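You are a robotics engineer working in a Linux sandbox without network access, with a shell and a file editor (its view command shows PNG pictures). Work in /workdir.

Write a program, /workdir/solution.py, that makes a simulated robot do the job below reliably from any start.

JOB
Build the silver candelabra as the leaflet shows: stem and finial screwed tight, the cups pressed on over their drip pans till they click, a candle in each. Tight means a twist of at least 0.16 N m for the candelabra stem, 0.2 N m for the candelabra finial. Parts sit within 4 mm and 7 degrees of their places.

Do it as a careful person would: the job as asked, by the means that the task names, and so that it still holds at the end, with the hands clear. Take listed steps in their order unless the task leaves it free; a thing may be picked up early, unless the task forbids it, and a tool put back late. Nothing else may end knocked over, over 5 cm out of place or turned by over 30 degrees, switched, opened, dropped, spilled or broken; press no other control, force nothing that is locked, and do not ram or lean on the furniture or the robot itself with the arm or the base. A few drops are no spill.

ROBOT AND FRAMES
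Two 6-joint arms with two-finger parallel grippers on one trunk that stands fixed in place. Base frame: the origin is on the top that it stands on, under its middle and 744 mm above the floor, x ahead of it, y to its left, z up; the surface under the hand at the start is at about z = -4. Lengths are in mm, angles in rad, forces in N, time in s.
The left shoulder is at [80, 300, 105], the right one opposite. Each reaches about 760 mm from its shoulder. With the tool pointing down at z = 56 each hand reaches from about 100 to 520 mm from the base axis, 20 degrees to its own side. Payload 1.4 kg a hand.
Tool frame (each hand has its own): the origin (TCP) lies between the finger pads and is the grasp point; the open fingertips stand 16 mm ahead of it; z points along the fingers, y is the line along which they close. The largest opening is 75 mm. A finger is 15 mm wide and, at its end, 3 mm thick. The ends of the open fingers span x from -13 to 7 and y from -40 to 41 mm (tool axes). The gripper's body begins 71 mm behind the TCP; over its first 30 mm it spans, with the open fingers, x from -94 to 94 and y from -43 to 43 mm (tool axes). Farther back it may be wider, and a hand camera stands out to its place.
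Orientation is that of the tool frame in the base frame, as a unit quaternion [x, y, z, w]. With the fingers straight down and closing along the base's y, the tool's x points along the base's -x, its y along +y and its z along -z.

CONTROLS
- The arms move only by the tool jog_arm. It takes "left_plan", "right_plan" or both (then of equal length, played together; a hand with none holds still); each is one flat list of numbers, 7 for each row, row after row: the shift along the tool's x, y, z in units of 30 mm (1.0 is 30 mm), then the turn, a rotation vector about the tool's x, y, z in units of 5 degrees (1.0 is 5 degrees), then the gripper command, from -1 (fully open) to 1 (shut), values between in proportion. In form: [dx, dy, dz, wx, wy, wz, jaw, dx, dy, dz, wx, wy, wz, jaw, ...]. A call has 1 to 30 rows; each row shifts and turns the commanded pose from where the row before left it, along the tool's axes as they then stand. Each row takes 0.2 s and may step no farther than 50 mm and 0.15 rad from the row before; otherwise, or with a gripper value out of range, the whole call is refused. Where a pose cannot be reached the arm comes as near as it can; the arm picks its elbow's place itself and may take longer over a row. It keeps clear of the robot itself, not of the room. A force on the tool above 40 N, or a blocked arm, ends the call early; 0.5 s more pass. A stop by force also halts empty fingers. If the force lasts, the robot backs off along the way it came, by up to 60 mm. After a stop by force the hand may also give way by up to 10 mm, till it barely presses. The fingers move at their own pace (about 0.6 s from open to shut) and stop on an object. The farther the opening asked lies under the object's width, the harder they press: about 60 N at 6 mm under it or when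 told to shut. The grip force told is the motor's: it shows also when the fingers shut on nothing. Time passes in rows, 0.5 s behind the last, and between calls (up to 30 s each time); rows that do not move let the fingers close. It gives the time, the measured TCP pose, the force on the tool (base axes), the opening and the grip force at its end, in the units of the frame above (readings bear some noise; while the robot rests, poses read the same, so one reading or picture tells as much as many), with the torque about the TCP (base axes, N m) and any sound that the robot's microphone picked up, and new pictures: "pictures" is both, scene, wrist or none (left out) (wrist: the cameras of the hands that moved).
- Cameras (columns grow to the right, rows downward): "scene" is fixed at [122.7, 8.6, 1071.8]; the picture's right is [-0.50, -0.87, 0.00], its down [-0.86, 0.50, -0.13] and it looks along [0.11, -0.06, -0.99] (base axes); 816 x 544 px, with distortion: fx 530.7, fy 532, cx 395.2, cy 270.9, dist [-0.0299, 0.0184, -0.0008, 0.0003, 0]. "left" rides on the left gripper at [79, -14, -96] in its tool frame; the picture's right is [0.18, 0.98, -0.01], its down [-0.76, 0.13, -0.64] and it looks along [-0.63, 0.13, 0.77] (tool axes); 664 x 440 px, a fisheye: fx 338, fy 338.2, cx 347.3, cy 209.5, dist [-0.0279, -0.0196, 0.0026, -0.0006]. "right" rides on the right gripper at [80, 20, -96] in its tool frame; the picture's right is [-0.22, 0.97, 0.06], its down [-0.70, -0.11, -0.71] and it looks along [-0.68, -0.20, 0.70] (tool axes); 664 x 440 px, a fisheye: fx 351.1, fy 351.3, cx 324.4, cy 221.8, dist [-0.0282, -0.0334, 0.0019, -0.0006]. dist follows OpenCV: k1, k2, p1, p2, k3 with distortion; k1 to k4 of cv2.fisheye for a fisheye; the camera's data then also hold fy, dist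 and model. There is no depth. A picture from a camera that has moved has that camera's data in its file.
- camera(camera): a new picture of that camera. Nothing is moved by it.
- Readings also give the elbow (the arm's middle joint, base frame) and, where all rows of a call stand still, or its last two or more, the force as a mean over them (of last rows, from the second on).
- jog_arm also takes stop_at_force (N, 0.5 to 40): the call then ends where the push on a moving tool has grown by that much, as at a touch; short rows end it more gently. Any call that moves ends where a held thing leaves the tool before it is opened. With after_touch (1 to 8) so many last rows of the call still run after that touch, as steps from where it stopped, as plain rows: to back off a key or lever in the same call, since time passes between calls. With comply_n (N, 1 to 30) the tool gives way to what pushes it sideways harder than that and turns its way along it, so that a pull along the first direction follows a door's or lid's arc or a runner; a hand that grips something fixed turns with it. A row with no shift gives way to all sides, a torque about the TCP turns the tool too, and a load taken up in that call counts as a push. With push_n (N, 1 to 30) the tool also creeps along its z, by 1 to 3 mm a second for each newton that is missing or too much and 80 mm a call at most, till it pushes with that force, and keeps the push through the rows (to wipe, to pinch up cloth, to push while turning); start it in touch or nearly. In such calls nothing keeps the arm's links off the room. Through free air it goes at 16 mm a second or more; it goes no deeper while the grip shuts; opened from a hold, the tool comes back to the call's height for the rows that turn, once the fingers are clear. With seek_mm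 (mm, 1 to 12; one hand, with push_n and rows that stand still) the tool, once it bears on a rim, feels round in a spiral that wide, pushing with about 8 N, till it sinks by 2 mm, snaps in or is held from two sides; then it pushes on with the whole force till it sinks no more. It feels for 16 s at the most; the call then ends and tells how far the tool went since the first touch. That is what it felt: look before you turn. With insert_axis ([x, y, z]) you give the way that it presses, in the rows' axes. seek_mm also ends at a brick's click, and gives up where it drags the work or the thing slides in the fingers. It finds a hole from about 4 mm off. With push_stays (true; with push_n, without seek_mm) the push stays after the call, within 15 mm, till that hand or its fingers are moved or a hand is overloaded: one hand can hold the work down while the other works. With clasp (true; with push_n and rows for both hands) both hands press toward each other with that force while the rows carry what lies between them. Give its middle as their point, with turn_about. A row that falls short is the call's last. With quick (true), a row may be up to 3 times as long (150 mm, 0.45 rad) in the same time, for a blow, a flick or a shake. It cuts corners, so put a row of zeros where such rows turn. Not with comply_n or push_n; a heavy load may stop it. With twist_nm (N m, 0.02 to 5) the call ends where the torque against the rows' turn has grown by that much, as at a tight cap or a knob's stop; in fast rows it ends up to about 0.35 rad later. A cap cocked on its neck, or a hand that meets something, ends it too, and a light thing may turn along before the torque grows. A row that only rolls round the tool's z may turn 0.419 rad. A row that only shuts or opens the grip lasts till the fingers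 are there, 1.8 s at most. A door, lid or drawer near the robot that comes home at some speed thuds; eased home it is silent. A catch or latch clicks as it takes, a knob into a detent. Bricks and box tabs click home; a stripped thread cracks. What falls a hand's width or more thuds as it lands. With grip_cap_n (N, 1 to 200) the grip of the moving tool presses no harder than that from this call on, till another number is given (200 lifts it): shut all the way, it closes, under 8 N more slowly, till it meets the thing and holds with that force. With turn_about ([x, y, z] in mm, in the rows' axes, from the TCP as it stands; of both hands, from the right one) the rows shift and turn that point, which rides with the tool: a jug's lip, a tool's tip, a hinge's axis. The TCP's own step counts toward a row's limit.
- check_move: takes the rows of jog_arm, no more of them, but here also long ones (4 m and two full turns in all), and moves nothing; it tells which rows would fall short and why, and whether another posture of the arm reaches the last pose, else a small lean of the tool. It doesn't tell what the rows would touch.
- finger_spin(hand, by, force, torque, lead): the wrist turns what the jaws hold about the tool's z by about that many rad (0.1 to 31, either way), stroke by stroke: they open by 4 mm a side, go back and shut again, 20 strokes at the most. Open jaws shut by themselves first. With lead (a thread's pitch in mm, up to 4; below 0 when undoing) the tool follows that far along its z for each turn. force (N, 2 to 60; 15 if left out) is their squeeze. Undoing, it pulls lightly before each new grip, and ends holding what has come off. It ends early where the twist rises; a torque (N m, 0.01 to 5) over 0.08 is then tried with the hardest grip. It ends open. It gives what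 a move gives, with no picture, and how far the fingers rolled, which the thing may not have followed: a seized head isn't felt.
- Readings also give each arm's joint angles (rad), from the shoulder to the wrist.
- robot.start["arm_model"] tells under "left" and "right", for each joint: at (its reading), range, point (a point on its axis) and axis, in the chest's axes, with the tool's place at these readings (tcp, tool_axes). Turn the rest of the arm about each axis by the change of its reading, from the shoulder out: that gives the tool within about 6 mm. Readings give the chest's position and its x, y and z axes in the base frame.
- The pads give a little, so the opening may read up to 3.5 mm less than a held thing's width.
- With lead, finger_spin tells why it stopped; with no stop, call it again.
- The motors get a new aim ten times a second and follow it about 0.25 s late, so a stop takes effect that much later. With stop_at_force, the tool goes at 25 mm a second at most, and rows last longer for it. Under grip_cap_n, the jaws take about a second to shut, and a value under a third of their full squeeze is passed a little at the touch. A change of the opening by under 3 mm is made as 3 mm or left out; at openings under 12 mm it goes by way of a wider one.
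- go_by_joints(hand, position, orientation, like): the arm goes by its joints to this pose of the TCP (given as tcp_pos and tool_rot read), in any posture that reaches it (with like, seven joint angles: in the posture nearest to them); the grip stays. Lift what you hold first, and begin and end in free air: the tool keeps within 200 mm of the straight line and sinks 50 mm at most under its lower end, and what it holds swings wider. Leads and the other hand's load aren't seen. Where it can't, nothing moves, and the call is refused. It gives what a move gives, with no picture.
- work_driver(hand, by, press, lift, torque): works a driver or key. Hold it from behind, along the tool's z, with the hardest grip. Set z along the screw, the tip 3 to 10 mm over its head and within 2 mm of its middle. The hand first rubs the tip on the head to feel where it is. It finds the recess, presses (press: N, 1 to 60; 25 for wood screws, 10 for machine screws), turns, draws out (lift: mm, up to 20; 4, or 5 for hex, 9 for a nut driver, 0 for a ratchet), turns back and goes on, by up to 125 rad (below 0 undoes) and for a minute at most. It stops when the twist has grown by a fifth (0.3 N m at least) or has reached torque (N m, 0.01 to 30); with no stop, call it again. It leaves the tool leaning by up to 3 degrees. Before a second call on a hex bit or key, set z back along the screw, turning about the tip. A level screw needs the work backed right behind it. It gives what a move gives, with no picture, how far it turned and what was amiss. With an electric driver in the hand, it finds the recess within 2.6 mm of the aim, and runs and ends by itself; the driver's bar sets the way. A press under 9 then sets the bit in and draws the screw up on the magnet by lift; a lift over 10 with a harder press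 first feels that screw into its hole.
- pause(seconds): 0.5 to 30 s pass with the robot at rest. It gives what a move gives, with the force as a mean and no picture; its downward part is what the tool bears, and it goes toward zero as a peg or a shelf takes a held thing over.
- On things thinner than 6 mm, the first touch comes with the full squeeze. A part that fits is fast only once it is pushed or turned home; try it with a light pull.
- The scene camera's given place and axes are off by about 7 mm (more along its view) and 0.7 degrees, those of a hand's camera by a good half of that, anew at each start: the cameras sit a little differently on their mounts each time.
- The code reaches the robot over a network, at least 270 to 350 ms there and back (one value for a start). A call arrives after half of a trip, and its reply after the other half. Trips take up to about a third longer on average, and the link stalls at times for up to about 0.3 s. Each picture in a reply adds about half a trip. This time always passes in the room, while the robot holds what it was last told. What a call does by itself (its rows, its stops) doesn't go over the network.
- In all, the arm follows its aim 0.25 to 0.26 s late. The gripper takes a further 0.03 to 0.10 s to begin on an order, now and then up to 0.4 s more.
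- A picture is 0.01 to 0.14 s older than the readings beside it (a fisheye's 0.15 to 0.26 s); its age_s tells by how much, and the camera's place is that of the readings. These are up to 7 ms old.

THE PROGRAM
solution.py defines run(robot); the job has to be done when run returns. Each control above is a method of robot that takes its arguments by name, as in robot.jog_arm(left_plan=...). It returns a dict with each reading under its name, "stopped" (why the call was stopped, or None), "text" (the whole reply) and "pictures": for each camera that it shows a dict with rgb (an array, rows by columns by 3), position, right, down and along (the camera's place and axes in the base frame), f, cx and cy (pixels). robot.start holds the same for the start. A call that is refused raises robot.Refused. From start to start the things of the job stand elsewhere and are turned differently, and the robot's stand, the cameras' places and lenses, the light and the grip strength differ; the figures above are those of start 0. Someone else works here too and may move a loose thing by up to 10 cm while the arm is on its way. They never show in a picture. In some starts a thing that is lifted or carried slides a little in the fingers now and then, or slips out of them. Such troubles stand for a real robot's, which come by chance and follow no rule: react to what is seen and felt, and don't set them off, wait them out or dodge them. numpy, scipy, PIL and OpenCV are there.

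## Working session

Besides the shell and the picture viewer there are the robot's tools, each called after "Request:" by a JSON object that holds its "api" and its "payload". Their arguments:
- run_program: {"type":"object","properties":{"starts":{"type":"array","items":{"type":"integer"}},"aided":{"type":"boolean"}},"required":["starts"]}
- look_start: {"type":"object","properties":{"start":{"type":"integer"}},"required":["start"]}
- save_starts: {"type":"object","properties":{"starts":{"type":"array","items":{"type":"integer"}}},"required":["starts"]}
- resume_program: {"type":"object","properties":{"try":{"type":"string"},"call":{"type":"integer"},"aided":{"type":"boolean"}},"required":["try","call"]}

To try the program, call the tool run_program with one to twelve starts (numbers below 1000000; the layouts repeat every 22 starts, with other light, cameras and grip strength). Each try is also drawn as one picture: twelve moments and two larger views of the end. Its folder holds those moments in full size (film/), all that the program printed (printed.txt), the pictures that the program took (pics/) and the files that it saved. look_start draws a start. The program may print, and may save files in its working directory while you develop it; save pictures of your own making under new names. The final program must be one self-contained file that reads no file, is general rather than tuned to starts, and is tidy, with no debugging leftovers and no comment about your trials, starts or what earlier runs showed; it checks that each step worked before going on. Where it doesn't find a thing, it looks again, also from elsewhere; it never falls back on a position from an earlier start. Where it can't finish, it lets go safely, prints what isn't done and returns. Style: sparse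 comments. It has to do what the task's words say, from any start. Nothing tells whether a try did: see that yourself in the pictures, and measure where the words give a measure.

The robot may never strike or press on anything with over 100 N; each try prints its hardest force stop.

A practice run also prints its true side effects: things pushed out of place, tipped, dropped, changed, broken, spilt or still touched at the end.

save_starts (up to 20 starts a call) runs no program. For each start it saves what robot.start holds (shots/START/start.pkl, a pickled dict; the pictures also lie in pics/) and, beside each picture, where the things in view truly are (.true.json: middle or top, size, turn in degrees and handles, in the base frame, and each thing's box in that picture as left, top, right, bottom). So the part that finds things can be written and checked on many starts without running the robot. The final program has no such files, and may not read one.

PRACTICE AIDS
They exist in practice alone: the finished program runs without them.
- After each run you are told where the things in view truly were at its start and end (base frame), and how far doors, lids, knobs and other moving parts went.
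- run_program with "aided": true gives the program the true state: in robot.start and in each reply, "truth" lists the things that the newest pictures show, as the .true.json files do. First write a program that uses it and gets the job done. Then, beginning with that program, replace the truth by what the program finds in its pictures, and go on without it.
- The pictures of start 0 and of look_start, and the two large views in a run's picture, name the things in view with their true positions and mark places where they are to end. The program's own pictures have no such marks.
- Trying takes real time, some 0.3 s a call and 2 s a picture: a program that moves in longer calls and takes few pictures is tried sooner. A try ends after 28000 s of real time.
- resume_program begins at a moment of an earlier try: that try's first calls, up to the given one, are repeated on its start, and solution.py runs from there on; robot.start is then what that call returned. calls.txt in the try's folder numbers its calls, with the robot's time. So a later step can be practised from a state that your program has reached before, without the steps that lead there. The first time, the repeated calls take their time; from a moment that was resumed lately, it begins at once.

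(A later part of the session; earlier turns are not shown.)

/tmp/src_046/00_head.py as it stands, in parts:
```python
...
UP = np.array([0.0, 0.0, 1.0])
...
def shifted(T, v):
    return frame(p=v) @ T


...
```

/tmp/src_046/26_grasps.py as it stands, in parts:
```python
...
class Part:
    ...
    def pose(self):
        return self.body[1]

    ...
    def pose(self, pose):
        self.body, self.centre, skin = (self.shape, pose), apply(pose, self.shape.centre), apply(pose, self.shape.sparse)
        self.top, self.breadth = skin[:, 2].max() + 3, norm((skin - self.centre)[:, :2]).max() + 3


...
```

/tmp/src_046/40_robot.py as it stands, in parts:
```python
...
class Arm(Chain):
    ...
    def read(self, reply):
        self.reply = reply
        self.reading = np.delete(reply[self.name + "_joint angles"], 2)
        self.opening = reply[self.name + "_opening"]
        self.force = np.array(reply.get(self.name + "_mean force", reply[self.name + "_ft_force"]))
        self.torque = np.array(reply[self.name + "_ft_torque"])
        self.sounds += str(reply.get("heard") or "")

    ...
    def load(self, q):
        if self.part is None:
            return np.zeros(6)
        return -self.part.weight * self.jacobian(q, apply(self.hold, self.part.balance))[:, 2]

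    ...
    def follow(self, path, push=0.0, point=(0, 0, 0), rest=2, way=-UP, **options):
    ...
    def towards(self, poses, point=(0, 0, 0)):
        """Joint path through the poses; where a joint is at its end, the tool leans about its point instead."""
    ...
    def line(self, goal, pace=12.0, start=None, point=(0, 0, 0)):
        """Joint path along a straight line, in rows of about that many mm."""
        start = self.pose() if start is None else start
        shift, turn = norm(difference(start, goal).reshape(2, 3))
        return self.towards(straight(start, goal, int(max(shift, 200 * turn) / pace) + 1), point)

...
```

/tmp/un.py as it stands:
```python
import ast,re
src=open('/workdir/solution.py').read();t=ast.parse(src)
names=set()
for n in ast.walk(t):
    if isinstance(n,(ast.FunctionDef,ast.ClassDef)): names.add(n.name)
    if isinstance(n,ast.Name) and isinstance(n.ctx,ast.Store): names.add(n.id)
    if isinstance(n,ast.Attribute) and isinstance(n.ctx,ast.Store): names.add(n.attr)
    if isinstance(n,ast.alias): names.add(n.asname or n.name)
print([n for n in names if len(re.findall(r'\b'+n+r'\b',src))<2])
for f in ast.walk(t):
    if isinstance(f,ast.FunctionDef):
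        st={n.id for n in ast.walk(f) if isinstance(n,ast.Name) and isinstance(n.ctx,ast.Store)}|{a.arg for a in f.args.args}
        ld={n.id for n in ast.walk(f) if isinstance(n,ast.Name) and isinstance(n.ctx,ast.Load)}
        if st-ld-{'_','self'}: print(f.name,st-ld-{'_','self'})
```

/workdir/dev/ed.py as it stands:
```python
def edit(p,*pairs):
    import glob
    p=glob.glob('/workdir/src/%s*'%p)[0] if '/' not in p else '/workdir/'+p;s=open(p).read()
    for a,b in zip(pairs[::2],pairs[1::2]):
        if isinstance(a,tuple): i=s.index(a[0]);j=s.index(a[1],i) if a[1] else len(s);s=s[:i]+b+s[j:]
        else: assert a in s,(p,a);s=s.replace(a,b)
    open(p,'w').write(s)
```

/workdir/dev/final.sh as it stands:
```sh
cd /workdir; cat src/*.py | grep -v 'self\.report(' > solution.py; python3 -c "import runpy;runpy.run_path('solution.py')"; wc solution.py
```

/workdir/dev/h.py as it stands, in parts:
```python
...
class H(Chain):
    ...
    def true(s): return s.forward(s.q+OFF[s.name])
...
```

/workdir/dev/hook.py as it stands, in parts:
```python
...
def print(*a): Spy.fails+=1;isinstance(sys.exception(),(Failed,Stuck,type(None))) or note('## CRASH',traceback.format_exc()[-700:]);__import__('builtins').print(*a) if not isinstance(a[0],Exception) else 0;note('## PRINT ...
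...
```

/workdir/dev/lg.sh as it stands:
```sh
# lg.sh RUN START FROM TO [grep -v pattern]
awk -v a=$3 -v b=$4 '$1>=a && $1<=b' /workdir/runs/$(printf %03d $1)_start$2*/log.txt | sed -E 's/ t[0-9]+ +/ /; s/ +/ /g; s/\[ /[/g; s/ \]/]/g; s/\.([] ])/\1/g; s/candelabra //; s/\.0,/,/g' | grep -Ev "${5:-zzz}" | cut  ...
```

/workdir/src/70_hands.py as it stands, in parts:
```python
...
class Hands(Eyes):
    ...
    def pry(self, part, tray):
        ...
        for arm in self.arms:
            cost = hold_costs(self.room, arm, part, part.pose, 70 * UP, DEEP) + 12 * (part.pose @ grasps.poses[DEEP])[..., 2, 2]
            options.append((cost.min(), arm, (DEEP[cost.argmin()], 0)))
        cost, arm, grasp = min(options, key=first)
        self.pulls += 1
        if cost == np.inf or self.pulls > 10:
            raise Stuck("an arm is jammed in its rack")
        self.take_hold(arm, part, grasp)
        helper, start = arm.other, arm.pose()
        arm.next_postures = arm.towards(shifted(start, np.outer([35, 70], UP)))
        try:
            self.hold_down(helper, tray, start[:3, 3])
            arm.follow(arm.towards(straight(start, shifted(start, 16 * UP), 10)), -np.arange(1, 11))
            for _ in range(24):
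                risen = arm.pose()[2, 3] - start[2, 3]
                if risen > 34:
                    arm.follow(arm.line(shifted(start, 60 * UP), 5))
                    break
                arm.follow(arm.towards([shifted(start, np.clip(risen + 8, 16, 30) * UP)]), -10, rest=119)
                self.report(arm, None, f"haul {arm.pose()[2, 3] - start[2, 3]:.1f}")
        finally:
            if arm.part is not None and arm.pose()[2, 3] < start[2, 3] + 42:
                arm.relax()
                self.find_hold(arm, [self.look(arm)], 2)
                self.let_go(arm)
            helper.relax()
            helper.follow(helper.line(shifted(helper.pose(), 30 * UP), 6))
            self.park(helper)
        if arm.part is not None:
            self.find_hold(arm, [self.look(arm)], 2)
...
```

Request:
{"api": "run_program", "payload": {"starts": [1005,1027,1049,1071], "aided": true}}

```text
start 1005: the program crashed; ended at 1406 s after 428 calls; force stops 0; side effects: none; picture: runs/048_start1005/film.png
truly, at the start (base frame, mm): candelabra foot middle [368.0, -191.0, 16.0], turned 140.0 degrees; candelabra hub middle [402.0, -33.0, 7.0], turned 164.0 degrees; candelabra arm middle [235.0, 160.0, 12.0], turned -179.0 degrees; drip pan middle [252.0, -373.0, 14.0], turned -154.0 degrees; red candle middle [261.0, -524.0, 47.0], turned 39.0 degrees; candelabra arm middle [212.0, 21.0, 8.0], turned 107.0 degrees; drip pan middle [331.0, -368.0, 14.0], turned -71.0 degrees; red candle middle [341.0, -520.0, 47.0], turned -55.0 degrees; candelabra arm middle [439.0, 167.0, 11.0], turned -166.0 degrees; drip pan middle [411.0, -363.0, 14.0], turned 77.0 degrees; red candle middle [421.0, -515.0, 47.0], turned 122.0 degrees; candelabra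 arm middle [435.0, 207.0, 32.0], turned 6.0 degrees; drip pan middle [491.0, -358.0, 14.0], turned -155.0 degrees; red candle middle [496.0, -482.0, 47.0], turned 102.0 degrees; candelabra stem middle [88.0, 89.0, 7.0], turned -174.0 degrees; candelabra finial middle [561.0, 121.0, 6.0], turned 57.0 degrees
truly, at the end (base frame, mm): candelabra foot middle [368.0, -191.0, 16.0], turned 140.0 degrees; candelabra hub middle [402.0, -33.0, 3.0], turned 165.0 degrees; candelabra arm middle [227.0, 159.0, 12.0], turned -174.0 degrees; drip pan middle [252.0, -373.0, 14.0], turned -154.0 degrees; red candle middle [261.0, -524.0, 47.0], turned 39.0 degrees; candelabra arm middle [209.0, 16.0, 6.0], turned 107.0 degrees; drip pan middle [331.0, -368.0, 14.0], turned -71.0 degrees; red candle middle [341.0, -520.0, 47.0], turned -55.0 degrees; candelabra arm middle [431.0, 170.0, 11.0], turned -162.0 degrees; drip pan middle [411.0, -363.0, 14.0], turned 77.0 degrees; red candle middle [421.0, -515.0, 47.0], turned 122.0 degrees; candelabra arm middle [420.0, 172.0, 18.0], turned 28.0 degrees; drip pan middle [491.0, -358.0, 14.0], turned -155.0 degrees; red candle middle [496.0, -482.0, 47.0], turned 102.0 degrees; candelabra stem middle [88.0, 89.0, 7.0], turned -174.0 degrees; candelabra finial middle [561.0, 121.0, 6.0], turned 57.0 degrees
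Traceback (most recent call last):
  File "solution.py", line 3094, in run
    raise RuntimeError('end of the pry experiment')
RuntimeError: end of the pry experiment

start 1027: the program crashed; ended at 847 s after 222 calls; force stops 0; side effects: none; picture: runs/048_start1027/film.png
truly, at the start (base frame, mm): candelabra foot middle [368.0, -191.0, 16.0], turned 140.0 degrees; candelabra hub middle [402.0, -33.0, 7.0], turned 164.0 degrees; candelabra arm middle [235.0, 160.0, 12.0], turned -179.0 degrees; drip pan middle [252.0, -373.0, 14.0], turned -154.0 degrees; red candle middle [261.0, -524.0, 47.0], turned 39.0 degrees; candelabra arm middle [212.0, 21.0, 8.0], turned 107.0 degrees; drip pan middle [331.0, -368.0, 14.0], turned -71.0 degrees; red candle middle [341.0, -520.0, 47.0], turned -55.0 degrees; candelabra arm middle [439.0, 167.0, 11.0], turned -166.0 degrees; drip pan middle [411.0, -363.0, 14.0], turned 77.0 degrees; red candle middle [421.0, -515.0, 47.0], turned 122.0 degrees; candelabra arm middle [435.0, 207.0, 32.0], turned 6.0 degrees; drip pan middle [491.0, -358.0, 14.0], turned -155.0 degrees; red candle middle [496.0, -482.0, 47.0], turned 102.0 degrees; candelabra stem middle [88.0, 89.0, 7.0], turned -174.0 degrees; candelabra finial middle [561.0, 121.0, 6.0], turned 57.0 degrees
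truly, at the end (base frame, mm): candelabra foot middle [368.0, -191.0, 16.0], turned 140.0 degrees; candelabra hub middle [402.0, -33.0, 3.0], turned 164.0 degrees; candelabra arm middle [231.0, 160.0, 12.0], turned -175.0 degrees; drip pan middle [252.0, -373.0, 14.0], turned -154.0 degrees; red candle middle [261.0, -524.0, 47.0], turned 39.0 degrees; candelabra arm middle [212.0, 18.0, 6.0], turned 107.0 degrees; drip pan middle [331.0, -368.0, 14.0], turned -71.0 degrees; red candle middle [341.0, -520.0, 47.0], turned -55.0 degrees; candelabra arm middle [435.0, 170.0, 11.0], turned -163.0 degrees; drip pan middle [411.0, -363.0, 14.0], turned 77.0 degrees; red candle middle [421.0, -515.0, 47.0], turned 122.0 degrees; candelabra arm middle [106.0, -71.0, 1.0], turned -68.0 degrees; drip pan middle [491.0, -358.0, 14.0], turned -155.0 degrees; red candle middle [496.0, -482.0, 47.0], turned 102.0 degrees; candelabra stem middle [88.0, 89.0, 7.0], turned -174.0 degrees; candelabra finial middle [561.0, 121.0, 6.0], turned 57.0 degrees
Traceback (most recent call last):
  File "solution.py", line 3094, in run
    raise RuntimeError('end of the pry experiment')
RuntimeError: end of the pry experiment

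start 1049: the program crashed; ended at 1239 s after 331 calls; force stops 0; side effects: none; picture: runs/048_start1049/film.png
truly, at the start (base frame, mm): candelabra foot middle [368.0, -191.0, 16.0], turned 140.0 degrees; candelabra hub middle [402.0, -33.0, 7.0], turned 164.0 degrees; candelabra arm middle [235.0, 160.0, 12.0], turned -179.0 degrees; drip pan middle [252.0, -373.0, 14.0], turned -154.0 degrees; red candle middle [261.0, -524.0, 47.0], turned 39.0 degrees; candelabra arm middle [212.0, 21.0, 8.0], turned 107.0 degrees; drip pan middle [331.0, -368.0, 14.0], turned -71.0 degrees; red candle middle [341.0, -520.0, 47.0], turned -55.0 degrees; candelabra arm middle [439.0, 167.0, 11.0], turned -166.0 degrees; drip pan middle [411.0, -363.0, 14.0], turned 77.0 degrees; red candle middle [421.0, -515.0, 47.0], turned 122.0 degrees; candelabra arm middle [435.0, 207.0, 32.0], turned 6.0 degrees; drip pan middle [491.0, -358.0, 14.0], turned -155.0 degrees; red candle middle [496.0, -482.0, 47.0], turned 102.0 degrees; candelabra stem middle [88.0, 89.0, 7.0], turned -174.0 degrees; candelabra finial middle [561.0, 121.0, 6.0], turned 57.0 degrees
truly, at the end (base frame, mm): candelabra foot middle [318.0, -147.0, 16.0], turned 139.0 degrees; candelabra hub middle [402.0, -34.0, 3.0], turned 164.0 degrees; candelabra arm middle [230.0, 156.0, 12.0], turned -173.0 degrees; drip pan middle [252.0, -373.0, 14.0], turned -154.0 degrees; red candle middle [261.0, -524.0, 47.0], turned 39.0 degrees; candelabra arm middle [211.0, 14.0, 6.0], turned 107.0 degrees; drip pan middle [331.0, -368.0, 14.0], turned -71.0 degrees; red candle middle [341.0, -520.0, 47.0], turned -55.0 degrees; candelabra arm middle [434.0, 166.0, 11.0], turned -161.0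 degrees; drip pan middle [411.0, -363.0, 14.0], turned 77.0 degrees; red candle middle [421.0, -515.0, 47.0], turned 122.0 degrees; candelabra arm middle [148.0, -58.0, 1.0], turned -103.0 degrees; drip pan middle [491.0, -358.0, 14.0], turned -155.0 degrees; red candle middle [496.0, -482.0, 47.0], turned 102.0 degrees; candelabra stem middle [88.0, 89.0, 7.0], turned -174.0 degrees; candelabra finial middle [561.0, 121.0, 6.0], turned 57.0 degrees
Traceback (most recent call last):
  File "solution.py", line 3094, in run
    raise RuntimeError('end of the pry experiment')
RuntimeError: end of the pry experiment

start 1071: the program crashed; ended at 814 s after 215 calls; force stops 0; side effects: none; picture: runs/048_start1071/film.png
truly, at the start (base frame, mm): candelabra foot middle [368.0, -191.0, 16.0], turned 140.0 degrees; candelabra hub middle [402.0, -33.0, 7.0], turned 164.0 degrees; candelabra arm middle [235.0, 160.0, 12.0], turned -179.0 degrees; drip pan middle [252.0, -373.0, 14.0], turned -154.0 degrees; red candle middle [261.0, -524.0, 47.0], turned 39.0 degrees; candelabra arm middle [212.0, 21.0, 8.0], turned 107.0 degrees; drip pan middle [331.0, -368.0, 14.0], turned -71.0 degrees; red candle middle [341.0, -520.0, 47.0], turned -55.0 degrees; candelabra arm middle [439.0, 167.0, 11.0], turned -166.0 degrees; drip pan middle [411.0, -363.0, 14.0], turned 77.0 degrees; red candle middle [421.0, -515.0, 47.0], turned 122.0 degrees; candelabra arm middle [435.0, 207.0, 32.0], turned 6.0 degrees; drip pan middle [491.0, -358.0, 14.0], turned -155.0 degrees; red candle middle [496.0, -482.0, 47.0], turned 102.0 degrees; candelabra stem middle [88.0, 89.0, 7.0], turned -174.0 degrees; candelabra finial middle [561.0, 121.0, 6.0], turned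 57.0 degrees
truly, at the end (base frame, mm): candelabra foot middle [368.0, -191.0, 16.0], turned 140.0 degrees; candelabra hub middle [402.0, -33.0, 3.0], turned 165.0 degrees; candelabra arm middle [230.0, 161.0, 12.0], turned -175.0 degrees; drip pan middle [252.0, -373.0, 14.0], turned -154.0 degrees; red candle middle [261.0, -524.0, 47.0], turned 39.0 degrees; candelabra arm middle [210.0, 19.0, 6.0], turned 106.0 degrees; drip pan middle [331.0, -368.0, 14.0], turned -71.0 degrees; red candle middle [341.0, -520.0, 47.0], turned -55.0 degrees; candelabra arm middle [435.0, 169.0, 11.0], turned -163.0 degrees; drip pan middle [411.0, -363.0, 14.0], turned 77.0 degrees; red candle middle [421.0, -515.0, 47.0], turned 122.0 degrees; candelabra arm middle [427.0, 245.0, 9.0], turned -7.0 degrees; drip pan middle [491.0, -358.0, 14.0], turned -155.0 degrees; red candle middle [496.0, -482.0, 47.0], turned 102.0 degrees; candelabra stem middle [88.0, 89.0, 7.0], turned -174.0 degrees; candelabra finial middle [561.0, 121.0, 6.0], turned 57.0 degrees
Traceback (most recent call last):
  File "solution.py", line 3094, in run
    raise RuntimeError('end of the pry experiment')
RuntimeError: end of the pry experiment
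```

```bash
cd /workdir; cp dev/final_046.py solution.py; for s in 1005 1027 1049 1071; do echo == $s; sh dev/lg.sh 48 $s 100 450 | grep -E "haul|# pry|hold [lr]|PRINT|carry|examine|end real" | sed -E 's/^([0-9]+) l haul ([-0-9.]+) .*F \[[^ ]+ [^ ]+ ([^]]+)\].* o ([0-9.]+)/h\2(\3,\4)/' | cut -c1-110 | tr '\n' ';' ; echo; done
```

```text
== 1005
103 # examine arm [442.8 205.4 34.2] 1.73;112 # carry arm [443 205 34] r 2530 2.5 0.8 table [151 -201 2] lean 71;112 # pry;115 take_hold l arm 0.33 [0.3 1.1 0.5] [2.5 -0.1 -0.1];h8.5(-17.9,7.7);h8.5(-17.8,7.7);h8.5(-17.3,7.7);h9.2(-16.8,7.8);h16.1(-11.8,7.7);h16.4(-17.3,7.7);h16.9(-16.5,7.7);h17.4(-17.4,7.7);h17.9(-16.5,7.7);h17.9(-16.4,7.7);h18.2(-14.6,7.7);h18.7(-14.7,7.8);h18.7(-14.8,7.8);h19.2(-14.7,7.9);h19.7(-14.2,7.9);h19.7(-14.1,8.2);h21.4(-16.3,8.2);h24.1(-13.5,8.2);h34.7(-10.9,7.7);201 hold l arm 0.41 [6.2 0.8 -4.6] [-5.6 30.8 -2.7];208 # carry arm [444 209 60] r 115 0.7 0.2 table [151 -201 2] lean 60;214 take_hold r arm 0.09 [-4.3 -3.3 0.9] [-0.9 2.4 3.1];214 ## PRINT the arm is gone build mr set_aside carry pick take_hold;428 # end real 1658 busy 1511 cpu 110 mem 376;
== 1027
109 # examine arm [442.8 204.8 33.8] 1.91;118 # carry arm [443 205 35] r 2530 2.5 0.8 table [151 -201 2] lean 71;118 # pry;121 take_hold l arm 0.30 [-0 0.2 -0.3] [-0.2 0.1 -0.1];h3.9(-23.2,7.8);h4.3(-22.6,7.8);h5.5(-18.8,7.8);h7.7(-20.1,7.8);h15.2(-11.8,7.8);h15.4(-18.4,7.8);h15.9(-18.5,7.8);h16.4(-18,7.8);h16.9(-16.6,7.8);h17.2(-17.2,7.8);h17.7(-17.5,7.8);h18.2(-16.9,8.0);h18.2(-15.3,8.2);h19.4(-13.7,8.0);h22.2(-13.3,8.2);h25.2(-12.7,8.2);h57.0(-2.1,7.8);201 hold l arm 0.38 [2.4 -0.5 -7.9] [-4.3 16.7 -1.9];204 hold l arm 0.45 [-5.2 4.2 15.2] [-0.9 8.1 -4.1];222 # end real 1229 busy 1137 cpu 57 mem 374;
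== 1049
123 # examine arm [442.7 204.3 34] 1.80;134 # carry arm [443 204 34] r 2530 2.5 0.8 table [151 -201 2] lean 71;134 # pry;139 take_hold l arm 0.32 [3.9 -0.4 -0.6] [0.1 1.6 0.6];h6.9(-17.7,7.8);h7.6(-17.5,7.8);h8.5(-17.2,7.8);h9.1(-16.6,7.8);h14.2(-11.8,7.8);h14.7(-14.3,7.8);h14.7(-13.8,7.8);h15.2(-15.6,7.8);h15.7(-15.1,7.8);h16.0(-15.8,7.8);h16.0(-15.2,7.8);h16.5(-14.2,7.8);h16.5(-15.2,7.8);h17.0(-15.2,7.8);h17.5(-14.5,7.8);h17.8(-15.5,7.8);h17.8(-14.7,7.8);h18.3(-14.4,7.8);h18.3(-14.1,7.8);h18.8(-15.1,7.8);h18.8(-15.2,7.8);h19.3(-15.1,7.8);h19.3(-15.5,7.8);h19.6(-15.3,7.8);243 hold l arm 0.38 [2.7 1.9 -4.8] [-6.1 15 -0.8];250 # carry arm [442 208 51] r 115 1.0 0.2 table [151 -201 2] lean 60;256 take_hold r arm 0.14 [-2.5 1.2 -1] [0.1 1.3 -2.6];256 ## PRINT the arm is gone build mr set_aside carry pick take_hold;284 # examine arm [442.7 203.9 45] 1.63;293 # carry arm [443 204 45] r 2530 2.8 0.8 table [151 -201 2] lean 71;293 # pry;296 take_hold l arm 0.36 [1.4 -1 1.1] [-0.1 1.1 -0.5];308 hold l arm 0.34 [0.2 -0.9 -3.1] [0.2 6.8 1.4];311 hold l arm 0.50 [-9.5 5.7 12.9] [-4.2 -3.1 -6.2];331 # end real 1590 busy 1476 cpu 77 mem 366;
== 1071
123 # examine arm [442.9 205 34.1] 1.84;132 # carry arm [442 205 35] r 2530 2.5 0.8 table [151 -201 2] lean 71;132 # pry;135 take_hold l arm 0.34 [0.5 -0.1 -0.4] [-0.4 -0.3 -0.9];h3.4(-23.3,7.8);h5.1(-21.2,7.8);h6.8(-18.9,7.8);h8.4(-16.9,7.8);h15.7(-11.8,7.8);h16.5(-19.1,7.8);h17.0(-19.4,7.8);h17.5(-18.4,7.8);h18.0(-17.2,7.8);h18.2(-17.2,7.8);h18.7(-17.6,7.8);h19.2(-17.1,8.0);h19.7(-16.9,8.2);h21.5(-18.5,8.2);h26.6(-14.9,8.0);h39.7(-9.6,7.5);208 hold l arm 0.30 [5.1 -0.4 -7] [-2.3 12.4 0.5];215 # end real 1151 busy 1055 cpu 56 mem 372;
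```

```bash
cd /workdir; export OMP_NUM_THREADS=1; python3 - <<'E'
exec(open('/workdir/dev/ed.py').read())
edit('70','''        helper, start = arm.other, arm.pose()
''','''        helper, start, aim = arm.other, arm.pose(), 16
''','''shifted(start, 16 * UP), 10)), -np.arange(1, 11))
            for _ in range(24):
                risen = arm.pose()[2, 3] - start[2, 3]
                if risen > 34:
                    arm.follow(arm.line(shifted(start, 60 * UP), 5))
                    break
                arm.follow(arm.towards([shifted(start, np.clip(risen + 8, 16, 30) * UP)]), -10, rest=119)
''','''shifted(start, aim * UP), 10)), -np.arange(1, 11))
            for _ in range(40):
                risen = arm.pose()[2, 3] - start[2, 3]
                if risen > aim + 17:
                    arm.follow(arm.line(shifted(start, 66 * UP), 5))
                    break
                aim = np.clip(risen + 8, aim, 40)
                arm.follow(arm.towards([shifted(start, aim * UP)]), -10, rest=119)
''','start[2, 3] + 42:','start[2, 3] + 48:')
E
grep -n "def pry" -A42 src/70_hands.py | tail -32; sh dev/lg.sh 48 1005 214 430 | grep -E "search|recover|PRINT" | cut -c1-150 | head -30
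```

```text
318-        helper, start, aim = arm.other, arm.pose(), 16
319-        arm.next_postures = arm.towards(shifted(start, np.outer([35, 70], UP)))
320-        try:
321-            self.hold_down(helper, tray, start[:3, 3])
322-            arm.follow(arm.towards(straight(start, shifted(start, aim * UP), 10)), -np.arange(1, 11))
323-            for _ in range(40):
324-                risen = arm.pose()[2, 3] - start[2, 3]
325-                if risen > aim + 17:
326-                    arm.follow(arm.line(shifted(start, 66 * UP), 5))
327-                    break
328-                aim = np.clip(risen + 8, aim, 40)
329-                arm.follow(arm.towards([shifted(start, aim * UP)]), -10, rest=119)
330-                self.report(arm, None, f"haul {arm.pose()[2, 3] - start[2, 3]:.1f}")
331-        finally:
332-            if arm.part is not None and arm.pose()[2, 3] < start[2, 3] + 48:
333-                arm.relax()
334-                self.find_hold(arm, [self.look(arm)], 2)
335-                self.let_go(arm)
336-            helper.relax()
337-            helper.follow(helper.line(shifted(helper.pose(), 30 * UP), 6))
338-            self.park(helper)
339-        if arm.part is not None:
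340-            self.find_hold(arm, [self.look(arm)], 2)
341-            return arm
342-
343-    def find_hold(self, arm, views, doubt=1.0):
344-        """Sees how the part sits between the fingers; if it may have slid, tries more widely."""
345-        part, tool = arm.part, arm.pose()
346-
347-        def attempt(hold, doubt, handicap):
348-            free = doubt * freedom([1.2, 0.6, 1.2], np.array([1.2, 2, 1.2]), tool[:3, :3])
349-            if len(views) > 1:
214 ## PRINT the arm is gone build mr set_aside carry pick take_hold
214 # recover
228 search |
236 search |
242 search |
341 search |
349 search |
357 search |
365 search |
371 search |
379 search |
385 search |
393 search |
401 search |
407 search |
415 search |
421 search |
428 search |
```

```bash
cd /workdir; python3 - <<'E'
import json,glob
for s in (1,20):
    T={}
    for f in glob.glob(f'shots/{s}/pics/*.true.json'):
        d=json.load(open(f));d=d if isinstance(d,list) else d.get('things',d)
        for t in d: T[(t['name'],tuple(round(x) for x in t['centre']))]=t
    print(s,[(k,t.get('yaw'),t.get('tilt')) for k,t in T.items() if 'arm' in k[0] or 'board' in k[0] or 'leaf' in k[0]])
E
ls runs | grep -E "start(265|1|23|45|67|89|111|133|155|177|199)$"; cat runs/043_start265/printed.txt
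```

```text
1 [(('candelabra arm', (167, -298, 1)), 135.0, 78), (('candelabra arm', (201, -391, 0)), -67.0, 82), (('candelabra arm', (459, -272, 0)), 179.0, 82), (('candelabra arm', (675, -751, 3)), 45.0, 108)]
20 [(('candelabra arm', (554, -644, 11)), -166.0, 108), (('candelabra arm', (548, -276, 0)), 102.0, 82), (('candelabra arm', (569, -35, 0)), 90.0, 82), (('candelabra arm', (675, -641, 7)), -15.0, 103)]
023_start1
026_start1
036_start89
041_start23
041_start45
043_start265
the left arm stopped: row 8 (row 8: the arm would meet the other arm; short by 5.0 mm and 0.0 rad)
the arm is gone
a arm is not to be found
a arm is not to be found
a arm is not to be found
a arm is not to be found
Stopped, as too much has gone wrong.
Not done: 4 candle, 4 pan, 1 arm, 4 cup.
```

View /workdir/runs/043_start265/film.png

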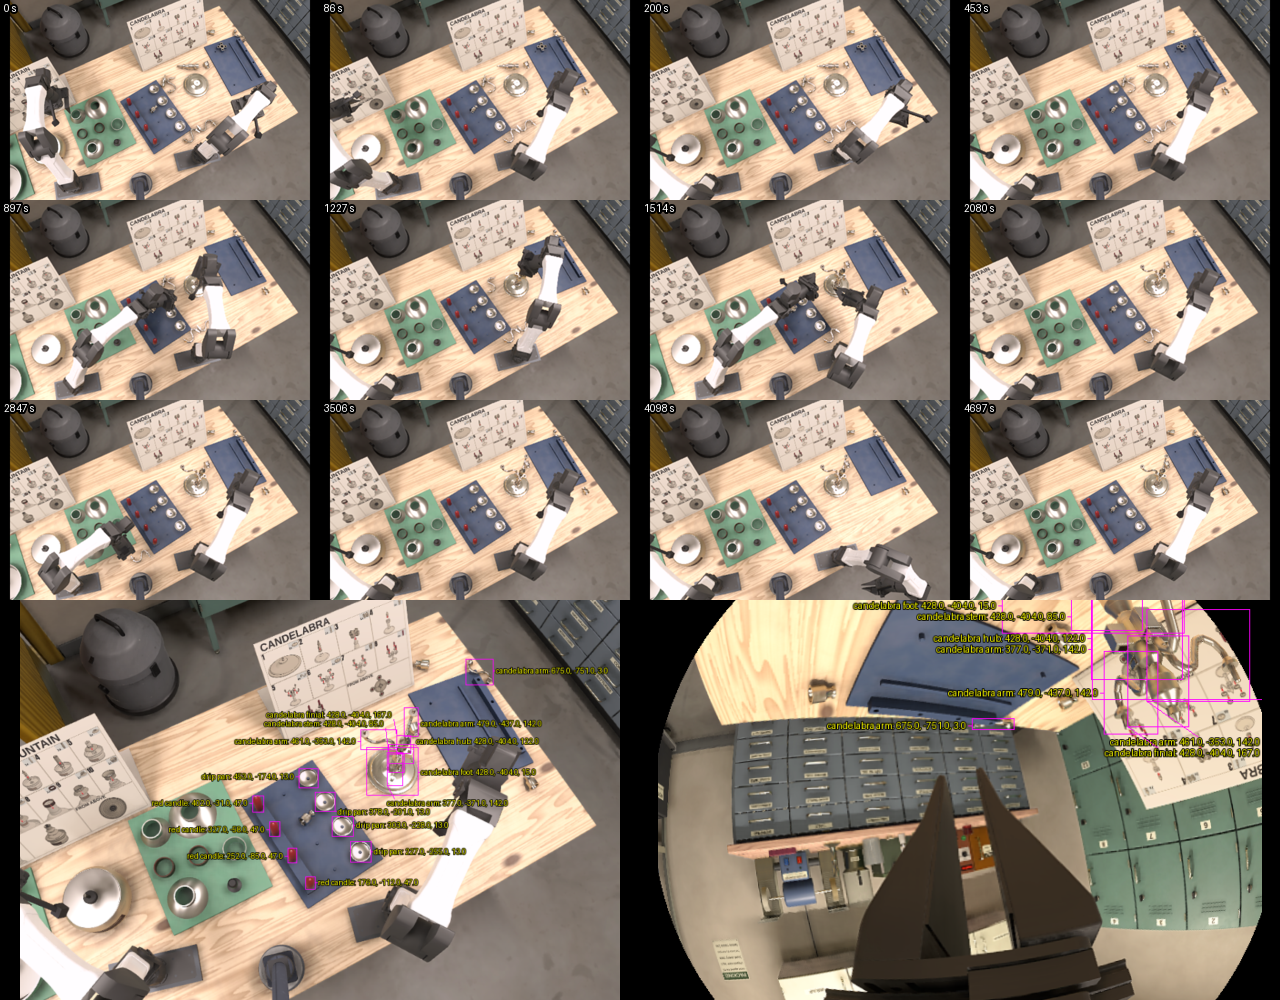

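```bash
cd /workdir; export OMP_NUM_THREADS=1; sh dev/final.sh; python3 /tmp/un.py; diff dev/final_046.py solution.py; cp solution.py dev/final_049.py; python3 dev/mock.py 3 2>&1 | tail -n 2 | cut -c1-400
```

```text
  2940  18992 151778 solution.py
['__call__']
add {'total'}
1498a1499
> TIPPED = [turned(np.eye(4), about(1, angle * DEG), np.array([x, 0, 10])) for angle, x in ((17, 40), (17, 75), (32, 60))]
1687,1688c1688,1689
<                             twin = Part(kind, part.pose @ END_FOR_END)
<                             merit, part = max((merit, part), (self.merit(twin, known + found), twin), key=first)
---
>                             twins = [Part(kind, part.pose @ turn) for turn in [END_FOR_END] + TIPPED * int(tilt(part.pose) < 0.4)]
>                             merit, part = max((merit, part), *((self.merit(twin, known + found), twin) for twin in twins), key=first)
2012c2013
<         helper, start = arm.other, arm.pose()
---
>         helper, start, aim = arm.other, arm.pose(), 16
2016,2019c2017,2021
<             arm.follow(arm.towards(straight(start, shifted(start, 16 * UP), 10)), -np.arange(1, 11))
<             for _ in range(9):
<                 if arm.pose()[2, 3] > start[2, 3] + 24:
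<                     arm.follow(arm.line(shifted(start, 55 * UP), 5))
---
>             arm.follow(arm.towards(straight(start, shifted(start, aim * UP), 10)), -np.arange(1, 11))
>             for _ in range(40):
>                 risen = arm.pose()[2, 3] - start[2, 3]
>                 if risen > aim + 17:
>                     arm.follow(arm.line(shifted(start, 66 * UP), 5))
2021c2023,2024
<                 arm.send([], 120)
---
>                 aim = np.clip(risen + 8, aim, 40)
>                 arm.follow(arm.towards([shifted(start, aim * UP)]), -10, rest=119)
2023,2024c2026,2028
<             if arm.pose()[2, 3] < start[2, 3] + 38:
<                 arm.follow(arm.line(start, 3))
---
>             if arm.part is not None and arm.pose()[2, 3] < start[2, 3] + 48:
>                 arm.relax()
>                 self.find_hold(arm, [self.look(arm)], 2)
3 cpu165 t1207 stL_ stL l170 huL fiR l135 arL_ arL[2,4] arL arL_ arR arL[2,8] M8 H paR paL paR paL cuR p52 cuL p61 cuR p59 cuR_[5,0] cuR p55 caR caR caR caR
```

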